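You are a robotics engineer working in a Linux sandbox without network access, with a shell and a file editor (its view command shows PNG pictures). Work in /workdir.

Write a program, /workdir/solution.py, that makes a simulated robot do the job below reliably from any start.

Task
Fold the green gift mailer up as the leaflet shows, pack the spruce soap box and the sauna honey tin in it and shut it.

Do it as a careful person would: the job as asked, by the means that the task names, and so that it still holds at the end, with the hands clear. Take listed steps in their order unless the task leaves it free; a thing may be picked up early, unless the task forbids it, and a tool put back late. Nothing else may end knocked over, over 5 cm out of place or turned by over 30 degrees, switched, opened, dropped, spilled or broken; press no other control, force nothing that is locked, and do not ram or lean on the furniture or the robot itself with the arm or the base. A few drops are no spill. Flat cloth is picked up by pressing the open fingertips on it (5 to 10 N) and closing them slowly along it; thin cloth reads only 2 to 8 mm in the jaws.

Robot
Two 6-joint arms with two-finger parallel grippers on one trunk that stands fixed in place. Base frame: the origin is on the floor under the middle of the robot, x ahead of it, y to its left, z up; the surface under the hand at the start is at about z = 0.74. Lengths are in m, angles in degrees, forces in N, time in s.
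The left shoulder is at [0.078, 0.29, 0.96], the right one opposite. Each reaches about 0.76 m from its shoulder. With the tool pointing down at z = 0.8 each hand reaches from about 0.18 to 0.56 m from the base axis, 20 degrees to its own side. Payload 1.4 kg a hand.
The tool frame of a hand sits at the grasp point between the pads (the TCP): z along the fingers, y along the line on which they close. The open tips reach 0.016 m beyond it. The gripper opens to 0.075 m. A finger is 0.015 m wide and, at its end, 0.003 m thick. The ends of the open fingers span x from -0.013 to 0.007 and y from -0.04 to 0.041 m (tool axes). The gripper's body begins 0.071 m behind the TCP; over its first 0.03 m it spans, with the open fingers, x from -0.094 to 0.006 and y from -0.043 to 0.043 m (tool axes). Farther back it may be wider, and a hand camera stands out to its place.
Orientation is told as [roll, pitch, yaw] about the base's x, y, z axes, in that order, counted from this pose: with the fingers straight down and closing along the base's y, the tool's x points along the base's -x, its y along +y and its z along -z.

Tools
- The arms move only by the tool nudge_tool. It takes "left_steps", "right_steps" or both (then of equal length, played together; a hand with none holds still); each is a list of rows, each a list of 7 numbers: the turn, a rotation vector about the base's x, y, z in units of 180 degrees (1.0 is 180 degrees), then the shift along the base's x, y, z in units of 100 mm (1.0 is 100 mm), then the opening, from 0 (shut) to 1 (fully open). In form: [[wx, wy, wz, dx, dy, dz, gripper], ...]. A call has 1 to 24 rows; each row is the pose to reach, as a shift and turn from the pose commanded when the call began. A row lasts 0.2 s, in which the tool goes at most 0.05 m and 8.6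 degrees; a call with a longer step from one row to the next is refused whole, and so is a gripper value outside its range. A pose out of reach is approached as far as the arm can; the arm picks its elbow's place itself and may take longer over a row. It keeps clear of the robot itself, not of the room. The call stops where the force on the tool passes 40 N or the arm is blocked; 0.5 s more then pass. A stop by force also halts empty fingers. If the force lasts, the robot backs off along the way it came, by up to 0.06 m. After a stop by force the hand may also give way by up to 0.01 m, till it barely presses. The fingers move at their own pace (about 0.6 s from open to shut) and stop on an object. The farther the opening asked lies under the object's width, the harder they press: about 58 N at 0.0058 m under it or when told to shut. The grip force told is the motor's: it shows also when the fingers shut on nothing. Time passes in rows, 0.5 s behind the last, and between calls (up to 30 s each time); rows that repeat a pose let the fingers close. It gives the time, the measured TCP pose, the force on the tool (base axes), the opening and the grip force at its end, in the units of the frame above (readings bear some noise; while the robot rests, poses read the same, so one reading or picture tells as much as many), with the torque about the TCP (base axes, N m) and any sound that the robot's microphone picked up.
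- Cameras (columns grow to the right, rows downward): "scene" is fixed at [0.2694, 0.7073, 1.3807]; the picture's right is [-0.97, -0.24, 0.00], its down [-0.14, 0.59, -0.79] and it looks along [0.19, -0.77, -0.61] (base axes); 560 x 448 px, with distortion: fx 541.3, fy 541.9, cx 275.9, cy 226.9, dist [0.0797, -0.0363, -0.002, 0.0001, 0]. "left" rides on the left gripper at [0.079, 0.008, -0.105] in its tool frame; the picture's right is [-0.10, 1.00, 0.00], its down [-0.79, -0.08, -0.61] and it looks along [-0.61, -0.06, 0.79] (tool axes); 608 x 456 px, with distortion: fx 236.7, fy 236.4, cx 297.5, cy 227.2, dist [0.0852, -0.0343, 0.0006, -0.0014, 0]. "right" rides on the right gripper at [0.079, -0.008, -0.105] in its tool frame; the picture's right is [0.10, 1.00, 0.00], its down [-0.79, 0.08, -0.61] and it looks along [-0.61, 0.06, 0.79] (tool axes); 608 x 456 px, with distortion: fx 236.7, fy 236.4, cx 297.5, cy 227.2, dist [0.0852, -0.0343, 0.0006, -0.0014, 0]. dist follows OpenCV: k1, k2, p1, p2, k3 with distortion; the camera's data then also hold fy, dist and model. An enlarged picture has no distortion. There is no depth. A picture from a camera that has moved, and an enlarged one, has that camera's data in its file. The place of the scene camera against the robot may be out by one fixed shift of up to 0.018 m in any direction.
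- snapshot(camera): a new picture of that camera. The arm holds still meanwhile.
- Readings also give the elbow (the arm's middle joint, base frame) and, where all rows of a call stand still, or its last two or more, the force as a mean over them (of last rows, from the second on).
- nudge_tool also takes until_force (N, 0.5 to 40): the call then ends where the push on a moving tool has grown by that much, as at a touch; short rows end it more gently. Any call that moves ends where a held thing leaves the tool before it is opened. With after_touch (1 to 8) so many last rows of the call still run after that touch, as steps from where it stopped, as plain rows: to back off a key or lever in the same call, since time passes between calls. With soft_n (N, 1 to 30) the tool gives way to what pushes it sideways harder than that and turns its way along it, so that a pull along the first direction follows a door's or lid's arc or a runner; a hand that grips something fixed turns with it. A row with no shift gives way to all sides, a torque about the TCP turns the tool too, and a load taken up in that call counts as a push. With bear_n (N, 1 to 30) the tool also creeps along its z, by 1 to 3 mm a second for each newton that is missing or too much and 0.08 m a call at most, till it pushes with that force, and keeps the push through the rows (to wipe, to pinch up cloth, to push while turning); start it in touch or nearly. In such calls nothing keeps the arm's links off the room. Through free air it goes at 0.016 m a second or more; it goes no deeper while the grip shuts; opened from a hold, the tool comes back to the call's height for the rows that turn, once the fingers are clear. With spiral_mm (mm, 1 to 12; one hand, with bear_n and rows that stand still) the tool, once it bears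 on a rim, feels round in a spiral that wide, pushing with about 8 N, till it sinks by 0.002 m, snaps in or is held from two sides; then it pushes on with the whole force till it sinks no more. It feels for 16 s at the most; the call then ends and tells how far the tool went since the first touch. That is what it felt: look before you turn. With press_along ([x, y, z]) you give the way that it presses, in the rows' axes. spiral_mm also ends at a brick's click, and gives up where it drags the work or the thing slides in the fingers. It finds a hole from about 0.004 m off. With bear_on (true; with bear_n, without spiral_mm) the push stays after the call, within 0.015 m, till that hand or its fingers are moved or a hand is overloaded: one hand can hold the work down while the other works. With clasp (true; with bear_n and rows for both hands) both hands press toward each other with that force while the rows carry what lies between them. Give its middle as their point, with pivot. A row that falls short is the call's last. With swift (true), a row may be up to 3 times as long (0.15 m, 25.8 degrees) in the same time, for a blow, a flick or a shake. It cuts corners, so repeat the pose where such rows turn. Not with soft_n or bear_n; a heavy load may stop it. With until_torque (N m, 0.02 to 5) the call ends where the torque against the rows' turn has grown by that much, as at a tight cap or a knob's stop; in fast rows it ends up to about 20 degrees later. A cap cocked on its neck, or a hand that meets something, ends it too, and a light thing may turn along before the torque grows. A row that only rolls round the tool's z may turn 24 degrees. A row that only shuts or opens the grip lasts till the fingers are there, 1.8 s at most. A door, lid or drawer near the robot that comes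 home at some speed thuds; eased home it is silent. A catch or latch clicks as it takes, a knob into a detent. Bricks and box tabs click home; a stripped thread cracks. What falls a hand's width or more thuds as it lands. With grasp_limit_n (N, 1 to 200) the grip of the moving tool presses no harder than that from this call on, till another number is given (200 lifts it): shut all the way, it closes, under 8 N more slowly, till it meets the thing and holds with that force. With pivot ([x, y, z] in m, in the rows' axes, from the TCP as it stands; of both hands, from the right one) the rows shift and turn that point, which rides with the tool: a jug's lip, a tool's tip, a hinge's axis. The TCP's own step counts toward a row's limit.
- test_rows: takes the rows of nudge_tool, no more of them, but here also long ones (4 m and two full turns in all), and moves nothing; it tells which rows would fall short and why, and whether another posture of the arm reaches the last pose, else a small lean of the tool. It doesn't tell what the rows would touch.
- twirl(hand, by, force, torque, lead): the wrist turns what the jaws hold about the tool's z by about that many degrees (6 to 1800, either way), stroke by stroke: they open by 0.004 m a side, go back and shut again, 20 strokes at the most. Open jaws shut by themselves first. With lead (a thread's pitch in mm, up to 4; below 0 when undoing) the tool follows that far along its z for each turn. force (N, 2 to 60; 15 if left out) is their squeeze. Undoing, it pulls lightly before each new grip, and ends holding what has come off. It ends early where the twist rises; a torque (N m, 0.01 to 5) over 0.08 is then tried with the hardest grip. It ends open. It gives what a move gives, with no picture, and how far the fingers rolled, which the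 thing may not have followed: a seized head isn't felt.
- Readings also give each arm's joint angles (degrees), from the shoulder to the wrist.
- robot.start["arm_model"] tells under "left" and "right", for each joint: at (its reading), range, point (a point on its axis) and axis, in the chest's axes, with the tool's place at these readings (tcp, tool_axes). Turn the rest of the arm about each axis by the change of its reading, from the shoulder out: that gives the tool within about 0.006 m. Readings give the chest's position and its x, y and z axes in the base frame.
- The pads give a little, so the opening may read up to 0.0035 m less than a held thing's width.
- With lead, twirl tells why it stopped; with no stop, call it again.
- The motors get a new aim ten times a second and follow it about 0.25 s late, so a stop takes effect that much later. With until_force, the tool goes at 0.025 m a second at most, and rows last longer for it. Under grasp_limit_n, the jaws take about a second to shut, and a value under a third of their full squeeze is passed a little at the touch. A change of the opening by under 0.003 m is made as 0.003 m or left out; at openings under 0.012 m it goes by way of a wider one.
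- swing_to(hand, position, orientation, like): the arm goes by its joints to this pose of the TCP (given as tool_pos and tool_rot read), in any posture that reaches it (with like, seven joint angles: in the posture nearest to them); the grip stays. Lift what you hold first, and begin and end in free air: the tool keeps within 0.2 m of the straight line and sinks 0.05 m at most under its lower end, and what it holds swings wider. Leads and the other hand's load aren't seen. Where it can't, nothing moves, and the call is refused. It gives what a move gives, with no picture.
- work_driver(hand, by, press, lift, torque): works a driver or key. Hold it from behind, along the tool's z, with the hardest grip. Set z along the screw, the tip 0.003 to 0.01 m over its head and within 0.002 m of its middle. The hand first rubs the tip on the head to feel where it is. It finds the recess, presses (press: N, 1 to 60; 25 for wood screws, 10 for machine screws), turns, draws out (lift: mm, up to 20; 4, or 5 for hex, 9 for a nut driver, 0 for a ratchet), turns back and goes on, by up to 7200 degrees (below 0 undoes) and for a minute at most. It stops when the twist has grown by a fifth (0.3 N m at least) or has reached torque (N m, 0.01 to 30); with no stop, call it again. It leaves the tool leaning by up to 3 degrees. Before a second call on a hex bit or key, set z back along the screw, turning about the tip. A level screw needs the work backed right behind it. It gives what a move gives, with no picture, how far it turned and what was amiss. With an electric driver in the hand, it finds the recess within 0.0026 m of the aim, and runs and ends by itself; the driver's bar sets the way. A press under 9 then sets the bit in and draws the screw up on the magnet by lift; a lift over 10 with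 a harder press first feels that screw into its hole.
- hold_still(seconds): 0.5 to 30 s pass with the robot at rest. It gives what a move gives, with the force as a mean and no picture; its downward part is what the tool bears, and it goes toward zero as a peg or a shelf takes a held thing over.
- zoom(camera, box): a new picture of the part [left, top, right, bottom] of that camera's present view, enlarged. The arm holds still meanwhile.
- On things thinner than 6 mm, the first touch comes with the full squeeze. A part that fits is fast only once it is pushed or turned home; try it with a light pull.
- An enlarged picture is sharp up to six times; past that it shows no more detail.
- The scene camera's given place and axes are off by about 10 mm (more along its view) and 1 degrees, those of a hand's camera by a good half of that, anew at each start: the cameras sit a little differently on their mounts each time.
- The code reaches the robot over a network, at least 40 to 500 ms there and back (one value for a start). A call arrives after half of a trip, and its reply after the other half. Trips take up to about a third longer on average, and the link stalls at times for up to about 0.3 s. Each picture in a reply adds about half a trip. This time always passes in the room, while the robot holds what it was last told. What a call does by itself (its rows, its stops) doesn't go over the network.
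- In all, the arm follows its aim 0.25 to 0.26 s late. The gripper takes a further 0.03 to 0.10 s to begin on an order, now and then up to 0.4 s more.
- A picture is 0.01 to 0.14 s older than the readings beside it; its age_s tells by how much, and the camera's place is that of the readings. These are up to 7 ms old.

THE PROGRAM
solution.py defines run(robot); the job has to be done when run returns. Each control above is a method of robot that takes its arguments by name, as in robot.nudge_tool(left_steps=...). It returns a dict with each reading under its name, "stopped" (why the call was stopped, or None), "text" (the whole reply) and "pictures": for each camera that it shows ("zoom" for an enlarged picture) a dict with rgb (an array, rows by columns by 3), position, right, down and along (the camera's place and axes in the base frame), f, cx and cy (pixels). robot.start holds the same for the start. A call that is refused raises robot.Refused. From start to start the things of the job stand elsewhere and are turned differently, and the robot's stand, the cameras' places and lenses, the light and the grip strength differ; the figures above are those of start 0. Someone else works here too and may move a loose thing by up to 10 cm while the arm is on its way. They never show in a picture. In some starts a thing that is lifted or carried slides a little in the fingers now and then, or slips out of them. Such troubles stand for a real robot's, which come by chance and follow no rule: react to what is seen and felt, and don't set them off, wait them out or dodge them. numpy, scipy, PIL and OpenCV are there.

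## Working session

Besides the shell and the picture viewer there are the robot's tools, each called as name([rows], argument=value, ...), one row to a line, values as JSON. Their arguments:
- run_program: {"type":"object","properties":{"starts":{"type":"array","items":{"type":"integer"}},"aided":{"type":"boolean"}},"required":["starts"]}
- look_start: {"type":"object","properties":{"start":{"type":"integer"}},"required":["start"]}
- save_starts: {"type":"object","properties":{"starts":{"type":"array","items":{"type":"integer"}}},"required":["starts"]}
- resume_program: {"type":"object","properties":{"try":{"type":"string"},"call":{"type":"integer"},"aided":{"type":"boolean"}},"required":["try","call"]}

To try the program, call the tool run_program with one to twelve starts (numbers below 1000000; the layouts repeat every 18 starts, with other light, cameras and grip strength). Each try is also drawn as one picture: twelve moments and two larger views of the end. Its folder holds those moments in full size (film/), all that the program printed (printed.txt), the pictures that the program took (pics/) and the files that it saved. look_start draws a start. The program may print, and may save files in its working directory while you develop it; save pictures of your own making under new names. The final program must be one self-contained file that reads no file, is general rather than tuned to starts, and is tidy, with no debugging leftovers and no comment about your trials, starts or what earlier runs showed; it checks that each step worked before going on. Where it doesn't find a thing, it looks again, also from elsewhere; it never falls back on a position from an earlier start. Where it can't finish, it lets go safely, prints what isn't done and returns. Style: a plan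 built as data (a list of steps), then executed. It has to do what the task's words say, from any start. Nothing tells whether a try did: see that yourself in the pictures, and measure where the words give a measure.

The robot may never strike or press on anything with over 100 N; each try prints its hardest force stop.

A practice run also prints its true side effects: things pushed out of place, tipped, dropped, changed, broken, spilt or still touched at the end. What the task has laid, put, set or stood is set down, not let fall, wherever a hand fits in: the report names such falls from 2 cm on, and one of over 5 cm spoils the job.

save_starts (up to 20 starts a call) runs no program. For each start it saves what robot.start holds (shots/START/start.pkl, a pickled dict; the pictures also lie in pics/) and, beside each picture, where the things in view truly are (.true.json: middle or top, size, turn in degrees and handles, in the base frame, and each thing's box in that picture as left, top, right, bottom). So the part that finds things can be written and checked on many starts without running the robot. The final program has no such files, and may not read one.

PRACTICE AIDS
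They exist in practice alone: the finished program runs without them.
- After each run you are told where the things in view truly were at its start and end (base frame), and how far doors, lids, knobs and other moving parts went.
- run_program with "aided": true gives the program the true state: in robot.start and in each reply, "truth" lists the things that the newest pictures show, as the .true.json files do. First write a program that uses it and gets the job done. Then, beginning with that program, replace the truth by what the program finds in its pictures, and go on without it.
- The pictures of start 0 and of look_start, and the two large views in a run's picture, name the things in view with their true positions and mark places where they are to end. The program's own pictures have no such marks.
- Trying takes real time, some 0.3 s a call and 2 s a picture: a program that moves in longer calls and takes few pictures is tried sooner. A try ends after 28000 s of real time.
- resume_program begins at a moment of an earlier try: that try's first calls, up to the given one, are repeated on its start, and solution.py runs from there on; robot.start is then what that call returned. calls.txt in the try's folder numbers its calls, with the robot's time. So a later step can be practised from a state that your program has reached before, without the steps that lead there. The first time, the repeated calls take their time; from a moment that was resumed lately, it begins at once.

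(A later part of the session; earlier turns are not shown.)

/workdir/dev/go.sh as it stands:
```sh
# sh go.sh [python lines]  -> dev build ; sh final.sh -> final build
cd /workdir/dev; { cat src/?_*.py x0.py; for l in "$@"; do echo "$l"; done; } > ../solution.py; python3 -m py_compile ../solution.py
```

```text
truly, at the end (base frame, m): green gift mailer middle [0.402, -0.064, 0.741], turned -96.0 degrees; spruce soap box middle [0.409, -0.101, 0.752], turned 172.0 degrees; green gift mailer inside top [0.406, -0.064, 0.743], turned -96.0 degrees; sauna honey tin middle [0.41, -0.032, 0.752], turned -130.0 degrees; green gift mailer right wall top middle [0.393, -0.149, 0.803], turned to 89.6 degrees (shut 90.0, open 0.0); green gift mailer right outer wall middle [0.393, -0.152, 0.772], turned to 89.5 degrees (shut 90.0, open 0.0); green gift mailer right lid wing middle [0.395, -0.14, 0.778], turned to 90.8 degrees (shut 90.0, open 0.0); green gift mailer right inner wall middle [0.394, -0.145, 0.773], turned to 89.7 degrees (shut 90.0, open 0.0); green gift mailer left wall top middle [0.411, 0.021, 0.802], turned to 93.8 degrees (shut 90.0, open 0.0); green gift mailer lid middle [0.403, -0.064, 0.8], turned to 91.5 degrees (shut 90.0, open 0.0); green gift mailer left outer wall middle [0.411, 0.024, 0.772], turned to 89.6 degrees (shut 90.0, open 0.0); green gift mailer left inner wall middle [0.41, 0.017, 0.772], turned to 85.6 degrees (shut 90.0, open 0.0); green gift mailer left lid wing middle [0.411, 0.012, 0.778], turned to 91.1 degrees (shut 90.0, open 0.0); green gift mailer tuck flap middle [0.351, -0.059, 0.771], turned to 88.1 degrees (shut 90.0, open 0.0); green gift mailer front wall middle [0.348, -0.058, 0.772], turned to 89.4 degrees (shut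 90.0, open 0.0); green gift mailer back wall middle [0.455, -0.069, 0.772], turned to 91.0 degrees (shut 90.0, open 0.0)
truly, parts that move: green gift mailer right inner wall turns from 90 (shut) to 0 (open) degrees: 0 at the start, 0 to 109 on the way, 89.7 at the end; green gift mailer right wall top turns from 90 (shut) to 0 (open) degrees: 0 at the start, -0.2 to 99.6 on the way, 89.6 at the end; green gift mailer right back ear turns from 90 (shut) to 0 (open) degrees: 0 at the start, -49.2 to 169.8 on the way, 89.5 at the end; green gift mailer right lid wing turns from 90 (shut) to 0 (open) degrees: 0 at the start, 0 to 172 on the way, 90.8 at the end; green gift mailer right outer wall turns from 90 (shut) to 0 (open) degrees: -0 at the start, -0 to 90.4 on the way, 89.5 at the end; green gift mailer right front ear turns from 90 (shut) to 0 (open) degrees: -0 at the start, -32.2 to 165.6 on the way, 89.5 at the end; green gift mailer left inner wall turns from 90 (shut) to 0 (open) degrees: 0 at the start, 0 to 111.4 on the way, 85.6 at the end; green gift mailer left front ear turns from 90 (shut) to 0 (open) degrees: -0 at the start, -32.2 to 166.1 on the way, 89.5 at the end
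The mailer is folded, packed and shut.

start 103: the program ran to its end; ended at 558 s after 437 calls; force stops 1, the hardest at 48 N; side effects: none; picture: runs/113_start103/film.png
truly, at the start (base frame, m): green gift mailer middle [0.351, -0.133, 0.741], turned -106.0 degrees; spruce soap box middle [0.27, 0.183, 0.753], turned -91.0 degrees; green gift mailer inside top [0.355, -0.134, 0.743], turned -106.0 degrees; sauna honey tin middle [0.363, 0.175, 0.753], turned -101.0 degrees; green gift mailer front wall middle [0.27, -0.11, 0.741], turned to 0.0 degrees (shut 90.0, open 0.0); small order tray middle [0.315, 0.179, 0.745], turned -95.0 degrees; green gift mailer right front ear middle [0.241, -0.215, 0.741], turned to -0.0 degrees (shut 90.0, open 0.0); green gift mailer right outer wall middle [0.318, -0.247, 0.741], turned to -0.0 degrees (shut 90.0, open 0.0); green gift mailer right wall top middle [0.309, -0.28, 0.741], turned to 0.0 degrees (shut 90.0, open 0.0); green gift mailer back wall middle [0.432, -0.156, 0.741], turned to -0.0 degrees (shut 90.0, open 0.0); green gift mailer left inner wall middle [0.401, 0.046, 0.741], turned to 0.0 degrees (shut 90.0, open 0.0); green gift mailer left front ear middle [0.3, -0.006, 0.741], turned to -0.0 degrees (shut 90.0, open 0.0); green gift mailer right back ear middle [0.401, -0.26, 0.741], turned to 0.0 degrees (shut 90.0, open 0.0); green gift mailer left outer wall middle [0.383, -0.018, 0.741], turned to -0.0 degrees (shut 90.0, open 0.0); green gift mailer left wall top middle [0.392, 0.014, 0.741], turned to 0.0 degrees (shut 90.0, open 0.0); green gift mailer right inner wall middle [0.3, -0.312, 0.741], turned to 0.0 degrees (shut 90.0, open 0.0)
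truly, at the end (base frame, m): green gift mailer middle [0.387, -0.068, 0.741], turned -100.0 degrees; spruce soap box middle [0.39, -0.105, 0.752], turned -9.0 degrees; green gift mailer inside top [0.391, -0.069, 0.743], turned -100.0 degrees; sauna honey tin middle [0.391, -0.033, 0.752], turned -91.0 degrees; green gift mailer right wall top middle [0.372, -0.152, 0.803], turned to 83.7 degrees (shut 90.0, open 0.0); green gift mailer right outer wall middle [0.371, -0.155, 0.772], turned to 89.6 degrees (shut 90.0, open 0.0); green gift mailer right inner wall middle [0.373, -0.148, 0.773], turned to 95.6 degrees (shut 90.0, open 0.0); green gift mailer right lid wing middle [0.375, -0.14, 0.778], turned to 100.2 degrees (shut 90.0, open 0.0); green gift mailer lid middle [0.388, -0.068, 0.8], turned to 91.5 degrees (shut 90.0, open 0.0); green gift mailer left wall top middle [0.402, 0.016, 0.802], turned to 92.7 degrees (shut 90.0, open 0.0); small order tray middle [0.315, 0.179, 0.745], turned -95.0 degrees; green gift mailer left outer wall middle [0.403, 0.019, 0.772], turned to 89.6 degrees (shut 90.0, open 0.0); green gift mailer tuck flap middle [0.337, -0.059, 0.771], turned to 88.1 degrees (shut 90.0, open 0.0); green gift mailer front wall middle [0.334, -0.058, 0.772], turned to 89.4 degrees (shut 90.0, open 0.0); green gift mailer left front ear middle [0.372, 0.021, 0.771], turned to 89.5 degrees (shut 90.0, open 0.0); green gift mailer left inner wall middle [0.402, 0.012, 0.772], turned to 86.6 degrees (shut 90.0, open 0.0)
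truly, parts that move: green gift mailer front wall turns from 90 (shut) to 0 (open) degrees: 0 at the start, 0 to 158 on the way, 89.4 at the end; green gift mailer right front ear turns from 90 (shut) to 0 (open) degrees: -0 at the start, -52.5 to 164.9 on the way, 89.5 at the end; green gift mailer right outer wall turns from 90 (shut) to 0 (open) degrees: -0 at the start, -0 to 90.5 on the way, 89.6 at the end; green gift mailer right wall top turns from 90 (shut) to 0 (open) degrees: 0 at the start, -0.3 to 99.5 on the way, 83.7 at the end; green gift mailer back wall turns from 90 (shut) to 0 (open) degrees: -0 at the start, -0 to 162 on the way, 91 at the end; green gift mailer left inner wall turns from 90 (shut) to 0 (open) degrees: 0 at the start, 0 to 112.1 on the way, 86.6 at the end; green gift mailer left front ear turns from 90 (shut) to 0 (open) degrees: -0 at the start, -52.5 to 167.4 on the way, 89.5 at the end; green gift mailer right back ear turns from 90 (shut) to 0 (open) degrees: 0 at the start, -70.6 to 167.7 on the way, 89.5 at the end
Trouble in the step "roll the right side over its ears": the right outer wall does not come up.
Trouble in the step "roll the right side over its ears": the right outer wall does not come up.
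Trouble in the step "roll the right side over its ears": the right outer wall does not come up.
The mailer is folded, packed and shut.

start 104: the program ran to its end; ended at 612 s after 474 calls; force stops 1, the hardest at 45 N; side effects: none; picture: runs/113_start104/film.png
truly, at the start (base frame, m): green gift mailer middle [0.301, -0.071, 0.741], turned -77.0 degrees; spruce soap box middle [0.384, 0.279, 0.753], turned -129.0 degrees; green gift mailer inside top [0.305, -0.07, 0.743], turned -77.0 degrees; sauna honey tin middle [0.452, 0.215, 0.753], turned -139.0 degrees; small order tray middle [0.417, 0.248, 0.745], turned -133.0 degrees; green gift mailer front wall middle [0.219, -0.09, 0.741], turned to -0.0 degrees (shut 90.0, open 0.0); green gift mailer left inner wall middle [0.26, 0.11, 0.741], turned to 0.0 degrees (shut 90.0, open 0.0); green gift mailer left front ear middle [0.196, 0.016, 0.741], turned to -0.0 degrees (shut 90.0, open 0.0); green gift mailer left wall top middle [0.267, 0.078, 0.741], turned to 0.0 degrees (shut 90.0, open 0.0); green gift mailer left outer wall middle [0.275, 0.045, 0.741], turned to -0.0 degrees (shut 90.0, open 0.0); green gift mailer back wall middle [0.383, -0.053, 0.741], turned to -0.0 degrees (shut 90.0, open 0.0); green gift mailer left back ear middle [0.358, 0.053, 0.741], turned to 0.0 degrees (shut 90.0, open 0.0); green gift mailer right front ear middle [0.244, -0.196, 0.741], turned to -0.0 degrees (shut 90.0, open 0.0); green gift mailer right outer wall middle [0.327, -0.187, 0.741], turned to -0.0 degrees (shut 90.0, open 0.0); green gift mailer left lid wing middle [0.442, 0.063, 0.741], turned to 0.0 degrees (shut 90.0, open 0.0); green gift mailer right back ear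 middle [0.406, -0.159, 0.741], turned to 0.0 degrees (shut 90.0, open 0.0)
truly, at the end (base frame, m): green gift mailer middle [0.394, -0.085, 0.741], turned -95.0 degrees; spruce soap box middle [0.402, -0.122, 0.752], turned 174.0 degrees; green gift mailer inside top [0.398, -0.086, 0.743], turned -95.0 degrees; sauna honey tin middle [0.398, -0.051, 0.752], turned -134.0 degrees; green gift mailer right wall top middle [0.386, -0.17, 0.802], turned to 92.8 degrees (shut 90.0, open 0.0); green gift mailer right outer wall middle [0.386, -0.173, 0.772], turned to 89.6 degrees (shut 90.0, open 0.0); green gift mailer right lid wing middle [0.388, -0.16, 0.778], turned to 94.2 degrees (shut 90.0, open 0.0); green gift mailer right inner wall middle [0.386, -0.166, 0.772], turned to 86.5 degrees (shut 90.0, open 0.0); green gift mailer left wall top middle [0.402, 0.0, 0.802], turned to 93.6 degrees (shut 90.0, open 0.0); green gift mailer lid middle [0.395, -0.085, 0.8], turned to 91.5 degrees (shut 90.0, open 0.0); green gift mailer left outer wall middle [0.403, 0.003, 0.772], turned to 89.6 degrees (shut 90.0, open 0.0); small order tray middle [0.417, 0.248, 0.745], turned -133.0 degrees; green gift mailer left inner wall middle [0.402, -0.004, 0.772], turned to 85.7 degrees (shut 90.0, open 0.0); green gift mailer left lid wing middle [0.403, -0.009, 0.778], turned to 90.6 degrees (shut 90.0, open 0.0); green gift mailer tuck flap middle [0.343, -0.08, 0.771], turned to 88.1 degrees (shut 90.0, open 0.0); green gift mailer front wall middle [0.34, -0.08, 0.772], turned to 89.3 degrees (shut 90.0, open 0.0)
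truly, parts that move: green gift mailer front wall turns from 90 (shut) to 0 (open) degrees: -0 at the start, -0 to 156.3 on the way, 89.3 at the end; green gift mailer left inner wall turns from 90 (shut) to 0 (open) degrees: 0 at the start, 0 to 111.5 on the way, 85.7 at the end; green gift mailer left front ear turns from 90 (shut) to 0 (open) degrees: -0 at the start, -47 to 167.3 on the way, 89.5 at the end; green gift mailer left wall top turns from 90 (shut) to 0 (open) degrees: 0 at the start, -0.3 to 98.2 on the way, 93.6 at the end; green gift mailer left outer wall turns from 90 (shut) to 0 (open) degrees: -0 at the start, -0.1 to 90.5 on the way, 89.6 at the end; green gift mailer back wall turns from 90 (shut) to 0 (open) degrees: -0 at the start, -0 to 161.8 on the way, 91.1 at the end; green gift mailer left back ear turns from 90 (shut) to 0 (open) degrees: 0 at the start, -69.4 to 170 on the way, 89.5 at the end; green gift mailer right front ear turns from 90 (shut) to 0 (open) degrees: -0 at the start, -47 to 167.4 on the way, 89.5 at the end
Trouble in the step "roll the right side over its ears": the right outer wall does not come up.
Trouble in the step "roll the right side over its ears": the right outer wall does not come up.
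Trouble in the step "roll the right side over its ears": the right outer wall does not come up.
The mailer is folded, packed and shut.

start 105: the program ran to its end; ended at 516 s after 388 calls; force stops 0; side effects: none; picture: runs/113_start105/film.png
truly, at the start (base frame, m): green gift mailer middle [0.429, -0.151, 0.741], turned -126.0 degrees; spruce soap box middle [0.507, 0.226, 0.753], turned 101.0 degrees; green gift mailer inside top [0.432, -0.154, 0.743], turned -126.0 degrees; sauna honey tin middle [0.415, 0.214, 0.753], turned 91.0 degrees; green gift mailer right inner wall middle [0.321, -0.303, 0.741], turned to 0.0 degrees (shut 90.0, open 0.0); green gift mailer right wall top middle [0.34, -0.276, 0.741], turned to 0.0 degrees (shut 90.0, open 0.0); green gift mailer right outer wall middle [0.36, -0.248, 0.741], turned to -0.0 degrees (shut 90.0, open 0.0); green gift mailer right back ear middle [0.434, -0.288, 0.741], turned to 0.0 degrees (shut 90.0, open 0.0); water jug middle [0.485, 0.72, 0.912], turned -70.0 degrees; green gift mailer right front ear middle [0.298, -0.192, 0.741], turned to -0.0 degrees (shut 90.0, open 0.0); green gift mailer right lid wing middle [0.508, -0.33, 0.741], turned to 0.0 degrees (shut 90.0, open 0.0); small order tray middle [0.462, 0.22, 0.745], turned 97.0 degrees; green gift mailer back wall middle [0.498, -0.201, 0.741], turned to -0.0 degrees (shut 90.0, open 0.0); green gift mailer front wall middle [0.36, -0.103, 0.741], turned to 0.0 degrees (shut 90.0, open 0.0)
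truly, at the end (base frame, m): green gift mailer middle [0.383, -0.056, 0.741], turned -96.0 degrees; spruce soap box middle [0.392, -0.088, 0.752], turned 174.0 degrees; green gift mailer inside top [0.387, -0.057, 0.743], turned -96.0 degrees; sauna honey tin middle [0.39, -0.017, 0.752], turned 98.0 degrees; green gift mailer right wall top middle [0.374, -0.141, 0.803], turned to 89.6 degrees (shut 90.0, open 0.0); green gift mailer right outer wall middle [0.374, -0.144, 0.772], turned to 89.5 degrees (shut 90.0, open 0.0); green gift mailer right lid wing middle [0.376, -0.132, 0.778], turned to 91.9 degrees (shut 90.0, open 0.0); green gift mailer right inner wall middle [0.375, -0.137, 0.773], turned to 89.7 degrees (shut 90.0, open 0.0); green gift mailer left wall top middle [0.392, 0.028, 0.802], turned to 90.6 degrees (shut 90.0, open 0.0); green gift mailer lid middle [0.383, -0.056, 0.8], turned to 91.5 degrees (shut 90.0, open 0.0); small order tray middle [0.462, 0.22, 0.745], turned 97.0 degrees; green gift mailer left outer wall middle [0.392, 0.032, 0.772], turned to 89.5 degrees (shut 90.0, open 0.0); green gift mailer left inner wall middle [0.391, 0.025, 0.772], turned to 88.8 degrees (shut 90.0, open 0.0); green gift mailer tuck flap middle [0.332, -0.051, 0.771], turned to 88.1 degrees (shut 90.0, open 0.0); green gift mailer front wall middle [0.329, -0.051, 0.772], turned to 89.4 degrees (shut 90.0, open 0.0); green gift mailer left lid wing middle [0.392, 0.02, 0.778], turned to 90.0 degrees (shut 90.0, open 0.0)
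truly, parts that move: green gift mailer right inner wall turns from 90 (shut) to 0 (open) degrees: 0 at the start, 0 to 109.5 on the way, 89.7 at the end; green gift mailer right wall top turns from 90 (shut) to 0 (open) degrees: 0 at the start, -0.3 to 99.5 on the way, 89.6 at the end; green gift mailer right outer wall turns from 90 (shut) to 0 (open) degrees: -0 at the start, -0 to 90.4 on the way, 89.5 at the end; green gift mailer right back ear turns from 90 (shut) to 0 (open) degrees: 0 at the start, -48.5 to 170.3 on the way, 89.5 at the end; green gift mailer right front ear turns from 90 (shut) to 0 (open) degrees: -0 at the start, -46.2 to 163.6 on the way, 89.5 at the end; green gift mailer right lid wing turns from 90 (shut) to 0 (open) degrees: 0 at the start, 0 to 172 on the way, 91.9 at the end; green gift mailer back wall turns from 90 (shut) to 0 (open) degrees: -0 at the start, -0 to 156 on the way, 91 at the end; green gift mailer front wall turns from 90 (shut) to 0 (open) degrees: 0 at the start, 0 to 156.2 on the way, 89.4 at the end
The mailer is folded, packed and shut.

start 106: the program ran to its end; ended at 608 s after 477 calls; force stops 0; side effects: none; picture: runs/113_start106/film.png
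truly, at the start (base frame, m): green gift mailer middle [0.284, -0.105, 0.741], turned -79.0 degrees; spruce soap box middle [0.294, 0.262, 0.753], turned -99.0 degrees; green gift mailer inside top [0.287, -0.104, 0.743], turned -79.0 degrees; sauna honey tin middle [0.385, 0.24, 0.753], turned -109.0 degrees; green gift mailer back wall middle [0.367, -0.089, 0.741], turned to -0.0 degrees (shut 90.0, open 0.0); green gift mailer right back ear middle [0.386, -0.196, 0.741], turned to 0.0 degrees (shut 90.0, open 0.0); green gift mailer left back ear middle [0.344, 0.018, 0.741], turned to 0.0 degrees (shut 90.0, open 0.0); green gift mailer right outer wall middle [0.306, -0.222, 0.741], turned to -0.0 degrees (shut 90.0, open 0.0); green gift mailer front wall middle [0.201, -0.121, 0.741], turned to 0.0 degrees (shut 90.0, open 0.0); green gift mailer lid middle [0.448, -0.073, 0.741], turned to -0.0 degrees (shut 90.0, open 0.0); green gift mailer left outer wall middle [0.261, 0.012, 0.741], turned to -0.0 degrees (shut 90.0, open 0.0); green gift mailer right wall top middle [0.313, -0.255, 0.741], turned to 0.0 degrees (shut 90.0, open 0.0); small order tray middle [0.338, 0.251, 0.745], turned -103.0 degrees; green gift mailer right lid wing middle [0.467, -0.17, 0.741], turned to 0.0 degrees (shut 90.0, open 0.0); green gift mailer left inner wall middle [0.248, 0.078, 0.741], turned to 0.0 degrees (shut 90.0, open 0.0); green gift mailer right front ear middle [0.223, -0.228, 0.741], turned to -0.0 degrees (shut 90.0, open 0.0)
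truly, at the end (base frame, m): green gift mailer middle [0.424, -0.049, 0.741], turned -97.0 degrees; spruce soap box middle [0.432, -0.084, 0.752], turned -8.0 degrees; green gift mailer inside top [0.428, -0.05, 0.743], turned -97.0 degrees; sauna honey tin middle [0.427, -0.011, 0.752], turned -107.0 degrees; green gift mailer right wall top middle [0.414, -0.134, 0.802], turned to 93.3 degrees (shut 90.0, open 0.0); green gift mailer right outer wall middle [0.414, -0.137, 0.772], turned to 89.6 degrees (shut 90.0, open 0.0); green gift mailer right lid wing middle [0.416, -0.126, 0.778], turned to 90.7 degrees (shut 90.0, open 0.0); green gift mailer right inner wall middle [0.414, -0.13, 0.772], turned to 86.0 degrees (shut 90.0, open 0.0); green gift mailer lid middle [0.425, -0.05, 0.8], turned to 91.5 degrees (shut 90.0, open 0.0); green gift mailer left wall top middle [0.435, 0.035, 0.803], turned to 84.6 degrees (shut 90.0, open 0.0); green gift mailer tuck flap middle [0.373, -0.043, 0.771], turned to 88.1 degrees (shut 90.0, open 0.0); green gift mailer front wall middle [0.37, -0.043, 0.772], turned to 89.4 degrees (shut 90.0, open 0.0); green gift mailer left outer wall middle [0.435, 0.038, 0.772], turned to 89.6 degrees (shut 90.0, open 0.0); small order tray middle [0.338, 0.251, 0.745], turned -103.0 degrees; green gift mailer left inner wall middle [0.434, 0.031, 0.773], turned to 94.7 degrees (shut 90.0, open 0.0); green gift mailer back wall middle [0.477, -0.056, 0.772], turned to 91.1 degrees (shut 90.0, open 0.0)
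truly, parts that move: green gift mailer back wall turns from 90 (shut) to 0 (open) degrees: -0 at the start, -0 to 154.1 on the way, 91.1 at the end; green gift mailer right back ear turns from 90 (shut) to 0 (open) degrees: 0 at the start, -40.6 to 172 on the way, 89.5 at the end; green gift mailer left back ear turns from 90 (shut) to 0 (open) degrees: 0 at the start, -40.6 to 157.8 on the way, 89.5 at the end; green gift mailer right outer wall turns from 90 (shut) to 0 (open) degrees: -0 at the start, -0 to 90.5 on the way, 89.6 at the end; green gift mailer front wall turns from 90 (shut) to 0 (open) degrees: 0 at the start, 0 to 156.5 on the way, 89.4 at the end; green gift mailer lid turns from 90 (shut) to 0 (open) degrees: -0 at the start, -15.6 to 91.5 on the way, 91.5 at the end; green gift mailer left outer wall turns from 90 (shut) to 0 (open) degrees: -0 at the start, -0.2 to 90.8 on the way, 89.6 at the end; green gift mailer right wall top turns from 90 (shut) to 0 (open) degrees: 0 at the start, -0.3 to 100 on the way, 93.3 at the end
Trouble in the step "slide the blank there": the blank does not follow the hands.
The mailer is folded, packed and shut.

start 107: the program ran to its end; ended at 510 s after 346 calls; force stops 2, the hardest at 46 N; side effects: none; picture: runs/113_start107/film.png
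truly, at the start (base frame, m): green gift mailer middle [0.384, -0.171, 0.741], turned -88.0 degrees; spruce soap box middle [0.391, 0.143, 0.753], turned -112.0 degrees; green gift mailer inside top [0.388, -0.171, 0.743], turned -88.0 degrees; sauna honey tin middle [0.474, 0.103, 0.753], turned -122.0 degrees; green gift mailer front wall middle [0.3, -0.174, 0.741], turned to 0.0 degrees (shut 90.0, open 0.0); green gift mailer right front ear middle [0.304, -0.283, 0.741], turned to -0.0 degrees (shut 90.0, open 0.0); small order tray middle [0.431, 0.124, 0.745], turned -116.0 degrees; green gift mailer left inner wall middle [0.377, 0.015, 0.741], turned to 0.0 degrees (shut 90.0, open 0.0); green gift mailer right outer wall middle [0.388, -0.29, 0.741], turned to -0.0 degrees (shut 90.0, open 0.0); green gift mailer back wall middle [0.468, -0.168, 0.741], turned to -0.0 degrees (shut 90.0, open 0.0); green gift mailer left front ear middle [0.297, -0.065, 0.741], turned to -0.0 degrees (shut 90.0, open 0.0); green gift mailer left outer wall middle [0.379, -0.052, 0.741], turned to -0.0 degrees (shut 90.0, open 0.0); green gift mailer left wall top middle [0.378, -0.018, 0.741], turned to 0.0 degrees (shut 90.0, open 0.0); green gift mailer right wall top middle [0.389, -0.324, 0.741], turned to 0.0 degrees (shut 90.0, open 0.0); green gift mailer right back ear middle [0.471, -0.277, 0.741], turned to 0.0 degrees (shut 90.0, open 0.0); green gift mailer left back ear middle [0.463, -0.06, 0.741], turned to 0.0 degrees (shut 90.0, open 0.0)
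truly, at the end (base frame, m): green gift mailer middle [0.393, -0.045, 0.741], turned -94.0 degrees; spruce soap box middle [0.391, 0.144, 0.753], turned -112.0 degrees; green gift mailer inside top [0.397, -0.045, 0.743], turned -94.0 degrees; sauna honey tin middle [0.474, 0.103, 0.753], turned -122.0 degrees; green gift mailer left lid wing middle [0.447, 0.051, 0.855], turned to 0.2 degrees (shut 90.0, open 0.0); green gift mailer right inner wall middle [0.381, -0.212, 0.796], turned to 19.3 degrees (shut 90.0, open 0.0); green gift mailer left wall top middle [0.399, 0.04, 0.803], turned to 90.1 degrees (shut 90.0, open 0.0); small order tray middle [0.431, 0.124, 0.745], turned -116.0 degrees; green gift mailer left outer wall middle [0.399, 0.044, 0.772], turned to 89.5 degrees (shut 90.0, open 0.0); green gift mailer left inner wall middle [0.398, 0.037, 0.773], turned to 89.2 degrees (shut 90.0, open 0.0); green gift mailer left back ear middle [0.429, 0.038, 0.771], turned to 89.5 degrees (shut 90.0, open 0.0); green gift mailer right lid wing middle [0.433, -0.147, 0.855], turned to 1.4 degrees (shut 90.0, open 0.0); green gift mailer tuck flap middle [0.429, -0.047, 0.933], turned to 0.0 degrees (shut 90.0, open 0.0); green gift mailer right outer wall middle [0.385, -0.16, 0.755], turned to 26.7 degrees (shut 90.0, open 0.0); green gift mailer lid middle [0.44, -0.048, 0.854], turned to 9.8 degrees (shut 90.0, open 0.0); green gift mailer right front ear middle [0.357, -0.129, 0.77], turned to 86.3 degrees (shut 90.0, open 0.0)
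truly, parts that move: green gift mailer front wall turns from 90 (shut) to 0 (open) degrees: 0 at the start, 0 to 152.4 on the way, 90.6 at the end; green gift mailer right front ear turns from 90 (shut) to 0 (open) degrees: -0 at the start, -35.2 to 166.8 on the way, 86.3 at the end; green gift mailer left inner wall turns from 90 (shut) to 0 (open) degrees: 0 at the start, 0 to 111.4 on the way, 89.2 at the end; green gift mailer right outer wall turns from 90 (shut) to 0 (open) degrees: -0 at the start, -0 to 59.2 on the way, 26.7 at the end; green gift mailer back wall turns from 90 (shut) to 0 (open) degrees: -0 at the start, -0 to 163.2 on the way, 88.6 at the end; green gift mailer left front ear turns from 90 (shut) to 0 (open) degrees: -0 at the start, -35.2 to 164.3 on the way, 89.5 at the end; green gift mailer left outer wall turns from 90 (shut) to 0 (open) degrees: -0 at the start, -0.1 to 90.5 on the way, 89.5 at the end; green gift mailer left wall top turns from 90 (shut) to 0 (open) degrees: 0 at the start, -0.3 to 97.9 on the way, 90.1 at the end
Trouble in the step "roll the right side over its ears": the right outer wall does not come up.
Trouble in the step "roll the right side over its ears": the right outer wall does not come up.
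Trouble in the step "roll the right side over its ears": the right outer wall does not come up.
Trouble in the step "roll the right side over its ears": the right outer wall does not come up.
Trouble in the step "roll the right side over its ears": the right outer wall does not come up.
Trouble in the step "roll the right side over its ears": the right outer wall does not come up.
Not done: roll the right side over its ears; pack the spruce soap box; pack the sauna honey tin; choose a place for shutting the lid; fold the right wing of the lid; fold the left wing of the lid; fold the tuck flap; shut the lid.

start 108: the program ran to its end; ended at 674 s after 421 calls; force stops 0; side effects: none; picture: runs/113_start108/film.png
truly, at the start (base frame, m): green gift mailer middle [0.276, -0.104, 0.741], turned -76.0 degrees; spruce soap box middle [0.388, 0.231, 0.753], turned 119.0 degrees; green gift mailer inside top [0.28, -0.103, 0.743], turned -76.0 degrees; sauna honey tin middle [0.304, 0.191, 0.753], turned 109.0 degrees; green gift mailer back wall middle [0.358, -0.084, 0.741], turned to -0.0 degrees (shut 90.0, open 0.0); water jug middle [0.435, 0.72, 0.912], turned -70.0 degrees; green gift mailer right back ear middle [0.383, -0.19, 0.741], turned to 0.0 degrees (shut 90.0, open 0.0); green gift mailer right outer wall middle [0.304, -0.22, 0.741], turned to -0.0 degrees (shut 90.0, open 0.0); green gift mailer front wall middle [0.194, -0.124, 0.741], turned to 0.0 degrees (shut 90.0, open 0.0); green gift mailer right wall top middle [0.313, -0.253, 0.741], turned to 0.0 degrees (shut 90.0, open 0.0); green gift mailer lid middle [0.439, -0.064, 0.741], turned to -0.0 degrees (shut 90.0, open 0.0); green gift mailer right front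 ear middle [0.221, -0.23, 0.741], turned to -0.0 degrees (shut 90.0, open 0.0); green gift mailer left back ear middle [0.331, 0.021, 0.741], turned to 0.0 degrees (shut 90.0, open 0.0); green gift mailer left outer wall middle [0.248, 0.011, 0.741], turned to -0.0 degrees (shut 90.0, open 0.0); green gift mailer right lid wing middle [0.463, -0.161, 0.741], turned to 0.0 degrees (shut 90.0, open 0.0); green gift mailer right inner wall middle [0.32, -0.285, 0.741], turned to 0.0 degrees (shut 90.0, open 0.0)
truly, at the end (base frame, m): green gift mailer middle [0.395, -0.064, 0.741], turned -99.0 degrees; spruce soap box middle [0.401, -0.097, 0.752], turned 171.0 degrees; green gift mailer inside top [0.399, -0.064, 0.743], turned -99.0 degrees; sauna honey tin middle [0.399, -0.028, 0.752], turned 154.0 degrees; green gift mailer right wall top middle [0.382, -0.148, 0.802], turned to 91.1 degrees (shut 90.0, open 0.0); green gift mailer right outer wall middle [0.381, -0.151, 0.772], turned to 89.5 degrees (shut 90.0, open 0.0); green gift mailer right inner wall middle [0.383, -0.144, 0.772], turned to 88.2 degrees (shut 90.0, open 0.0); green gift mailer right lid wing middle [0.385, -0.136, 0.778], turned to 99.9 degrees (shut 90.0, open 0.0); small order tray middle [0.351, 0.213, 0.745], turned 117.0 degrees; green gift mailer lid middle [0.395, -0.064, 0.8], turned to 91.5 degrees (shut 90.0, open 0.0); green gift mailer left wall top middle [0.407, 0.021, 0.803], turned to 89.8 degrees (shut 90.0, open 0.0); green gift mailer tuck flap middle [0.344, -0.056, 0.771], turned to 88.1 degrees (shut 90.0, open 0.0); green gift mailer front wall middle [0.341, -0.056, 0.772], turned to 89.4 degrees (shut 90.0, open 0.0); green gift mailer left outer wall middle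 [0.408, 0.024, 0.772], turned to 89.5 degrees (shut 90.0, open 0.0); green gift mailer left inner wall middle [0.407, 0.017, 0.773], turned to 89.5 degrees (shut 90.0, open 0.0); green gift mailer left lid wing middle [0.407, 0.011, 0.778], turned to 94.0 degrees (shut 90.0, open 0.0)
truly, parts that move: green gift mailer back wall turns from 90 (shut) to 0 (open) degrees: -0 at the start, -0 to 162.8 on the way, 91 at the end; green gift mailer right back ear turns from 90 (shut) to 0 (open) degrees: 0 at the start, -75.3 to 167.3 on the way, 89.5 at the end; green gift mailer right outer wall turns from 90 (shut) to 0 (open) degrees: -0 at the start, -0 to 90.4 on the way, 89.5 at the end; green gift mailer front wall turns from 90 (shut) to 0 (open) degrees: 0 at the start, 0 to 162.1 on the way, 89.4 at the end; green gift mailer right wall top turns from 90 (shut) to 0 (open) degrees: 0 at the start, -0.3 to 99.2 on the way, 91.1 at the end; green gift mailer lid turns from 90 (shut) to 0 (open) degrees: -0 at the start, -10.4 to 91.5 on the way, 91.5 at the end; green gift mailer right front ear turns from 90 (shut) to 0 (open) degrees: -0 at the start, -71 to 168.1 on the way, 89.5 at the end; green gift mailer left back ear turns from 90 (shut) to 0 (open) degrees: 0 at the start, -75.3 to 166.5 on the way, 89.5 at the end
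The mailer is folded, packed and shut.

start 109: the program ran to its end; ended at 559 s after 421 calls; force stops 0; side effects: none; picture: runs/113_start109/film.png
truly, at the start (base frame, m): green gift mailer middle [0.377, -0.184, 0.741], turned -67.0 degrees; spruce soap box middle [0.517, 0.135, 0.753], turned 101.0 degrees; green gift mailer inside top [0.381, -0.182, 0.743], turned -67.0 degrees; sauna honey tin middle [0.425, 0.123, 0.753], turned 91.0 degrees; green gift mailer left front ear middle [0.259, -0.116, 0.741], turned to -0.0 degrees (shut 90.0, open 0.0); green gift mailer front wall middle [0.3, -0.216, 0.741], turned to 0.0 degrees (shut 90.0, open 0.0); green gift mailer left outer wall middle [0.331, -0.074, 0.741], turned to -0.0 degrees (shut 90.0, open 0.0); green gift mailer left wall top middle [0.318, -0.043, 0.741], turned to 0.0 degrees (shut 90.0, open 0.0); green gift mailer left inner wall middle [0.305, -0.012, 0.741], turned to 0.0 degrees (shut 90.0, open 0.0); green gift mailer left back ear middle [0.412, -0.051, 0.741], turned to 0.0 degrees (shut 90.0, open 0.0); green gift mailer back wall middle [0.455, -0.151, 0.741], turned to -0.0 degrees (shut 90.0, open 0.0); water jug middle [0.485, 0.67, 0.912], turned -70.0 degrees; green gift mailer right front ear middle [0.343, -0.316, 0.741], turned to -0.0 degrees (shut 90.0, open 0.0); green gift mailer right outer wall middle [0.423, -0.294, 0.741], turned to -0.0 degrees (shut 90.0, open 0.0); green gift mailer right back ear middle [0.496, -0.252, 0.741], turned to 0.0 degrees (shut 90.0, open 0.0); green gift mailer right wall top middle [0.437, -0.325, 0.741], turned to 0.0 degrees (shut 90.0, open 0.0)
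truly, at the end (base frame, m): green gift mailer middle [0.384, -0.051, 0.741], turned -96.0 degrees; spruce soap box middle [0.392, -0.086, 0.752], turned 173.0 degrees; green gift mailer inside top [0.388, -0.051, 0.743], turned -96.0 degrees; sauna honey tin middle [0.392, -0.017, 0.752], turned 108.0 degrees; green gift mailer right wall top middle [0.375, -0.136, 0.803], turned to 84.6 degrees (shut 90.0, open 0.0); green gift mailer right outer wall middle [0.375, -0.139, 0.772], turned to 89.6 degrees (shut 90.0, open 0.0); green gift mailer right lid wing middle [0.377, -0.127, 0.778], turned to 92.4 degrees (shut 90.0, open 0.0); green gift mailer right inner wall middle [0.376, -0.132, 0.773], turned to 95.0 degrees (shut 90.0, open 0.0); green gift mailer lid middle [0.385, -0.051, 0.8], turned to 91.5 degrees (shut 90.0, open 0.0); green gift mailer left wall top middle [0.393, 0.034, 0.803], turned to 85.0 degrees (shut 90.0, open 0.0); small order tray middle [0.473, 0.129, 0.745], turned 97.0 degrees; green gift mailer tuck flap middle [0.333, -0.045, 0.771], turned to 88.1 degrees (shut 90.0, open 0.0); green gift mailer front wall middle [0.33, -0.045, 0.772], turned to 89.3 degrees (shut 90.0, open 0.0); green gift mailer left outer wall middle [0.393, 0.037, 0.772], turned to 89.6 degrees (shut 90.0, open 0.0); green gift mailer back wall middle [0.437, -0.056, 0.772], turned to 91.1 degrees (shut 90.0, open 0.0); green gift mailer left inner wall middle [0.393, 0.03, 0.773], turned to 94.3 degrees (shut 90.0, open 0.0)
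truly, parts that move: green gift mailer left front ear turns from 90 (shut) to 0 (open) degrees: -0 at the start, -56.9 to 166.1 on the way, 89.5 at the end; green gift mailer front wall turns from 90 (shut) to 0 (open) degrees: 0 at the start, 0 to 159.1 on the way, 89.3 at the end; green gift mailer left outer wall turns from 90 (shut) to 0 (open) degrees: -0 at the start, -0 to 90.4 on the way, 89.6 at the end; green gift mailer left wall top turns from 90 (shut) to 0 (open) degrees: 0 at the start, -0.3 to 98.7 on the way, 85 at the end; green gift mailer left inner wall turns from 90 (shut) to 0 (open) degrees: 0 at the start, 0 to 111.8 on the way, 94.3 at the end; green gift mailer left back ear turns from 90 (shut) to 0 (open) degrees: 0 at the start, -66.9 to 163.1 on the way, 89.5 at the end; green gift mailer back wall turns from 90 (shut) to 0 (open) degrees: -0 at the start, -0 to 161.4 on the way, 91.1 at the end; green gift mailer right front ear turns from 90 (shut) to 0 (open) degrees: -0 at the start, -56.9 to 166.2 on the way, 89.5 at the end
The mailer is folded, packed and shut.

start 110: the program ran to its end; ended at 570 s after 409 calls; force stops 0; side effects: none; picture: runs/113_start110/film.png
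truly, at the start (base frame, m): green gift mailer middle [0.302, -0.144, 0.741], turned -88.0 degrees; spruce soap box middle [0.436, 0.164, 0.753], turned 46.0 degrees; green gift mailer inside top [0.306, -0.144, 0.743], turned -88.0 degrees; sauna honey tin middle [0.373, 0.233, 0.753], turned 36.0 degrees; green gift mailer front wall middle [0.218, -0.146, 0.741], turned to -0.0 degrees (shut 90.0, open 0.0); green gift mailer back wall middle [0.387, -0.142, 0.741], turned to -0.0 degrees (shut 90.0, open 0.0); green gift mailer left outer wall middle [0.299, -0.025, 0.741], turned to -0.0 degrees (shut 90.0, open 0.0); green gift mailer right outer wall middle [0.305, -0.263, 0.741], turned to -0.0 degrees (shut 90.0, open 0.0); green gift mailer left front ear middle [0.216, -0.038, 0.741], turned to -0.0 degrees (shut 90.0, open 0.0); green gift mailer left back ear middle [0.382, -0.033, 0.741], turned to 0.0 degrees (shut 90.0, open 0.0); green gift mailer left wall top middle [0.298, 0.009, 0.741], turned to 0.0 degrees (shut 90.0, open 0.0); green gift mailer right front ear middle [0.222, -0.255, 0.741], turned to -0.0 degrees (shut 90.0, open 0.0); green gift mailer right back ear middle [0.388, -0.25, 0.741], turned to 0.0 degrees (shut 90.0, open 0.0); green gift mailer right wall top middle [0.306, -0.297, 0.741], turned to 0.0 degrees (shut 90.0, open 0.0); green gift mailer lid middle [0.469, -0.14, 0.741], turned to -0.0 degrees (shut 90.0, open 0.0); green gift mailer left inner wall middle [0.297, 0.042, 0.741], turned to 0.0 degrees (shut 90.0, open 0.0)
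truly, at the end (base frame, m): green gift mailer middle [0.382, -0.061, 0.741], turned -98.0 degrees; spruce soap box middle [0.388, -0.099, 0.752], turned -8.0 degrees; green gift mailer inside top [0.385, -0.061, 0.743], turned -98.0 degrees; sauna honey tin middle [0.386, -0.028, 0.752], turned 38.0 degrees; green gift mailer right wall top middle [0.37, -0.145, 0.802], turned to 91.4 degrees (shut 90.0, open 0.0); green gift mailer right outer wall middle [0.37, -0.149, 0.772], turned to 89.6 degrees (shut 90.0, open 0.0); green gift mailer right lid wing middle [0.373, -0.136, 0.778], turned to 92.8 degrees (shut 90.0, open 0.0); green gift mailer right inner wall middle [0.371, -0.141, 0.772], turned to 87.9 degrees (shut 90.0, open 0.0); small order tray middle [0.406, 0.197, 0.745], turned 42.0 degrees; green gift mailer lid middle [0.382, -0.061, 0.8], turned to 91.5 degrees (shut 90.0, open 0.0); green gift mailer left wall top middle [0.393, 0.024, 0.803], turned to 90.4 degrees (shut 90.0, open 0.0); green gift mailer left outer wall middle [0.393, 0.027, 0.772], turned to 89.5 degrees (shut 90.0, open 0.0); green gift mailer tuck flap middle [0.331, -0.054, 0.771], turned to 88.1 degrees (shut 90.0, open 0.0); green gift mailer front wall middle [0.328, -0.054, 0.772], turned to 89.3 degrees (shut 90.0, open 0.0); green gift mailer left inner wall middle [0.392, 0.02, 0.772], turned to 89.0 degrees (shut 90.0, open 0.0); green gift mailer left lid wing middle [0.393, 0.015, 0.778], turned to 91.2 degrees (shut 90.0, open 0.0)
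truly, parts that move: green gift mailer front wall turns from 90 (shut) to 0 (open) degrees: -0 at the start, -0.1 to 157.4 on the way, 89.3 at the end; green gift mailer back wall turns from 90 (shut) to 0 (open) degrees: -0 at the start, -0 to 158.3 on the way, 91 at the end; green gift mailer left outer wall turns from 90 (shut) to 0 (open) degrees: -0 at the start, -0.1 to 90.5 on the way, 89.5 at the end; green gift mailer right outer wall turns from 90 (shut) to 0 (open) degrees: -0 at the start, -0 to 90.4 on the way, 89.6 at the end; green gift mailer left front ear turns from 90 (shut) to 0 (open) degrees: -0 at the start, -51.2 to 166.8 on the way, 89.5 at the end; green gift mailer left back ear turns from 90 (shut) to 0 (open) degrees: 0 at the start, -54.9 to 163 on the way, 89.5 at the end; green gift mailer left wall top turns from 90 (shut) to 0 (open) degrees: 0 at the start, -0.3 to 98.3 on the way, 90.4 at the end; green gift mailer right front ear turns from 90 (shut) to 0 (open) degrees: -0 at the start, -51.2 to 166.5 on the way, 89.5 at the end
The mailer is folded, packed and shut.

start 111: the program ran to its end; ended at 548 s after 423 calls; force stops 0; side effects: none; picture: runs/113_start111/film.png
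truly, at the start (base frame, m): green gift mailer middle [0.271, -0.176, 0.741], turned -124.0 degrees; spruce soap box middle [0.436, 0.217, 0.753], turned 150.0 degrees; green gift mailer inside top [0.275, -0.178, 0.743], turned -124.0 degrees; sauna honey tin middle [0.383, 0.141, 0.753], turned 140.0 degrees; green gift mailer back wall middle [0.342, -0.223, 0.741], turned to -0.0 degrees (shut 90.0, open 0.0); green gift mailer lid middle [0.41, -0.269, 0.741], turned to -0.0 degrees (shut 90.0, open 0.0); green gift mailer left back ear middle [0.401, -0.132, 0.741], turned to 0.0 degrees (shut 90.0, open 0.0); green gift mailer right back ear middle [0.28, -0.312, 0.741], turned to 0.0 degrees (shut 90.0, open 0.0); green gift mailer left lid wing middle [0.466, -0.187, 0.741], turned to 0.0 degrees (shut 90.0, open 0.0); green gift mailer left outer wall middle [0.338, -0.077, 0.741], turned to -0.0 degrees (shut 90.0, open 0.0); green gift mailer right lid wing middle [0.355, -0.352, 0.741], turned to 0.0 degrees (shut 90.0, open 0.0); green gift mailer right outer wall middle [0.205, -0.275, 0.741], turned to -0.0 degrees (shut 90.0, open 0.0); green gift mailer front wall middle [0.201, -0.129, 0.741], turned to 0.0 degrees (shut 90.0, open 0.0); green gift mailer left wall top middle [0.357, -0.049, 0.741], turned to 0.0 degrees (shut 90.0, open 0.0); green gift mailer right wall top middle [0.186, -0.303, 0.741], turned to 0.0 degrees (shut 90.0, open 0.0); green gift mailer tuck flap middle [0.476, -0.313, 0.741], turned to -0.0 degrees (shut 90.0, open 0.0)
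truly, at the end (base frame, m): green gift mailer middle [0.377, -0.07, 0.741], turned -100.0 degrees; spruce soap box middle [0.384, -0.103, 0.752], turned 170.0 degrees; green gift mailer inside top [0.381, -0.07, 0.743], turned -100.0 degrees; sauna honey tin middle [0.386, -0.035, 0.752], turned 155.0 degrees; green gift mailer right wall top middle [0.363, -0.154, 0.803], turned to 85.8 degrees (shut 90.0, open 0.0); green gift mailer right outer wall middle [0.362, -0.157, 0.772], turned to 89.6 degrees (shut 90.0, open 0.0); green gift mailer right lid wing middle [0.365, -0.145, 0.778], turned to 92.0 degrees (shut 90.0, open 0.0); green gift mailer right inner wall middle [0.363, -0.15, 0.773], turned to 93.5 degrees (shut 90.0, open 0.0); small order tray middle [0.412, 0.181, 0.745], turned 146.0 degrees; green gift mailer lid middle [0.378, -0.07, 0.8], turned to 91.5 degrees (shut 90.0, open 0.0); green gift mailer left wall top middle [0.392, 0.014, 0.802], turned to 90.5 degrees (shut 90.0, open 0.0); green gift mailer left outer wall middle [0.392, 0.017, 0.772], turned to 89.5 degrees (shut 90.0, open 0.0); green gift mailer tuck flap middle [0.327, -0.061, 0.771], turned to 88.1 degrees (shut 90.0, open 0.0); green gift mailer front wall middle [0.324, -0.061, 0.772], turned to 89.4 degrees (shut 90.0, open 0.0); green gift mailer left inner wall middle [0.391, 0.01, 0.772], turned to 88.8 degrees (shut 90.0, open 0.0); green gift mailer left lid wing middle [0.391, 0.005, 0.778], turned to 92.5 degrees (shut 90.0, open 0.0)
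truly, parts that move: green gift mailer back wall turns from 90 (shut) to 0 (open) degrees: -0 at the start, -0.1 to 160.7 on the way, 91 at the end; green gift mailer lid turns from 90 (shut) to 0 (open) degrees: -0 at the start, -11.7 to 91.5 on the way, 91.5 at the end; green gift mailer left back ear turns from 90 (shut) to 0 (open) degrees: 0 at the start, -64.4 to 161 on the way, 89.5 at the end; green gift mailer right back ear turns from 90 (shut) to 0 (open) degrees: 0 at the start, -64.4 to 168.4 on the way, 89.5 at the end; green gift mailer left lid wing turns from 90 (shut) to 0 (open) degrees: 0 at the start, 0 to 172 on the way, 92.5 at the end; green gift mailer left outer wall turns from 90 (shut) to 0 (open) degrees: -0 at the start, -0.1 to 90.5 on the way, 89.5 at the end; green gift mailer right lid wing turns from 90 (shut) to 0 (open) degrees: 0 at the start, -0.1 to 172 on the way, 92 at the end; green gift mailer right outer wall turns from 90 (shut) to 0 (open) degrees: -0 at the start, -0 to 90.5 on the way, 89.6 at the end
The mailer is folded, packed and shut.
```

```bash
cd /workdir; grep -h Trouble runs/10[24]_*/log.txt | sort | uniq -c; for s in 100 107 103 104; do ls runs/113_start$s/pics | grep png | sed 's/.png//; s/_left/l/; s/_right/r/' | tail -n +20 | tr '\n' ' '; echo; done; cd dev; sh go.sh "LAST=15" "X.scene=lambda *a,**k:None" "X.shot=lambda *a,**k:None" "TRIES=2"
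```

```text
      1 Trouble in the step "fold the left wing of the lid": the left wing has not come round to the lid.
      1 Trouble in the step "pack the spruce soap box": the spruce soap box has left the jaws.
      1 Trouble in the step "raise the front wall": the left arm did not get through its move.
      1 Trouble in the step "roll the right side over its ears": the right arm did not get through its move.
      1 Trouble in the step "roll the right side over its ears": the right outer wall does not come up.
      1 Trouble in the step "set the back wall square": the back wall leans back.
069l 086r 088r 096l 108l 114l 122r 128r 130r 136r 142r 149l 154l 157l 162l 165l 171l 177l 188l 248r 253l 302r 307l 363r 368l 430r 436l 458r 463l 
080r 082l 099r 101r 109l 119l 126l 134r 140r 142r 148r 154r 160l 166l 169l 174l 180l 185r 192r 198r 203l 213l 260l 266r 268r 277r 292l 297r 312l 319r 331l 336r 350l 357r 370l 376r 
069l 085r 087r 095l 107l 113l 121r 127r 129r 135r 141r 148l 153l 156l 161l 164l 170l 172l 182l 226l 233r 241r 255l 260r 274l 280r 283r 298l 305r 347l 349l 355l 357l 368l 373l 375l 380l 382l 393l 397l 403r 418r 424l 435l 444r 451r 484r 
065l 075l 086r 090r 092l 108r 110r 117l 129l 135l 143r 146r 151r 157r 163r 169r 175l 181l 184l 189l 191l 198l 204l 213l 261l 268r 270r 277r 291l 296r 311l 319r 334l 339r 341r 343r 387l 389l 394l 396l 407l 412l 414l 419l 421l 432l 436l 441r 456r 462l 473l 483r 491r 523r 
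```

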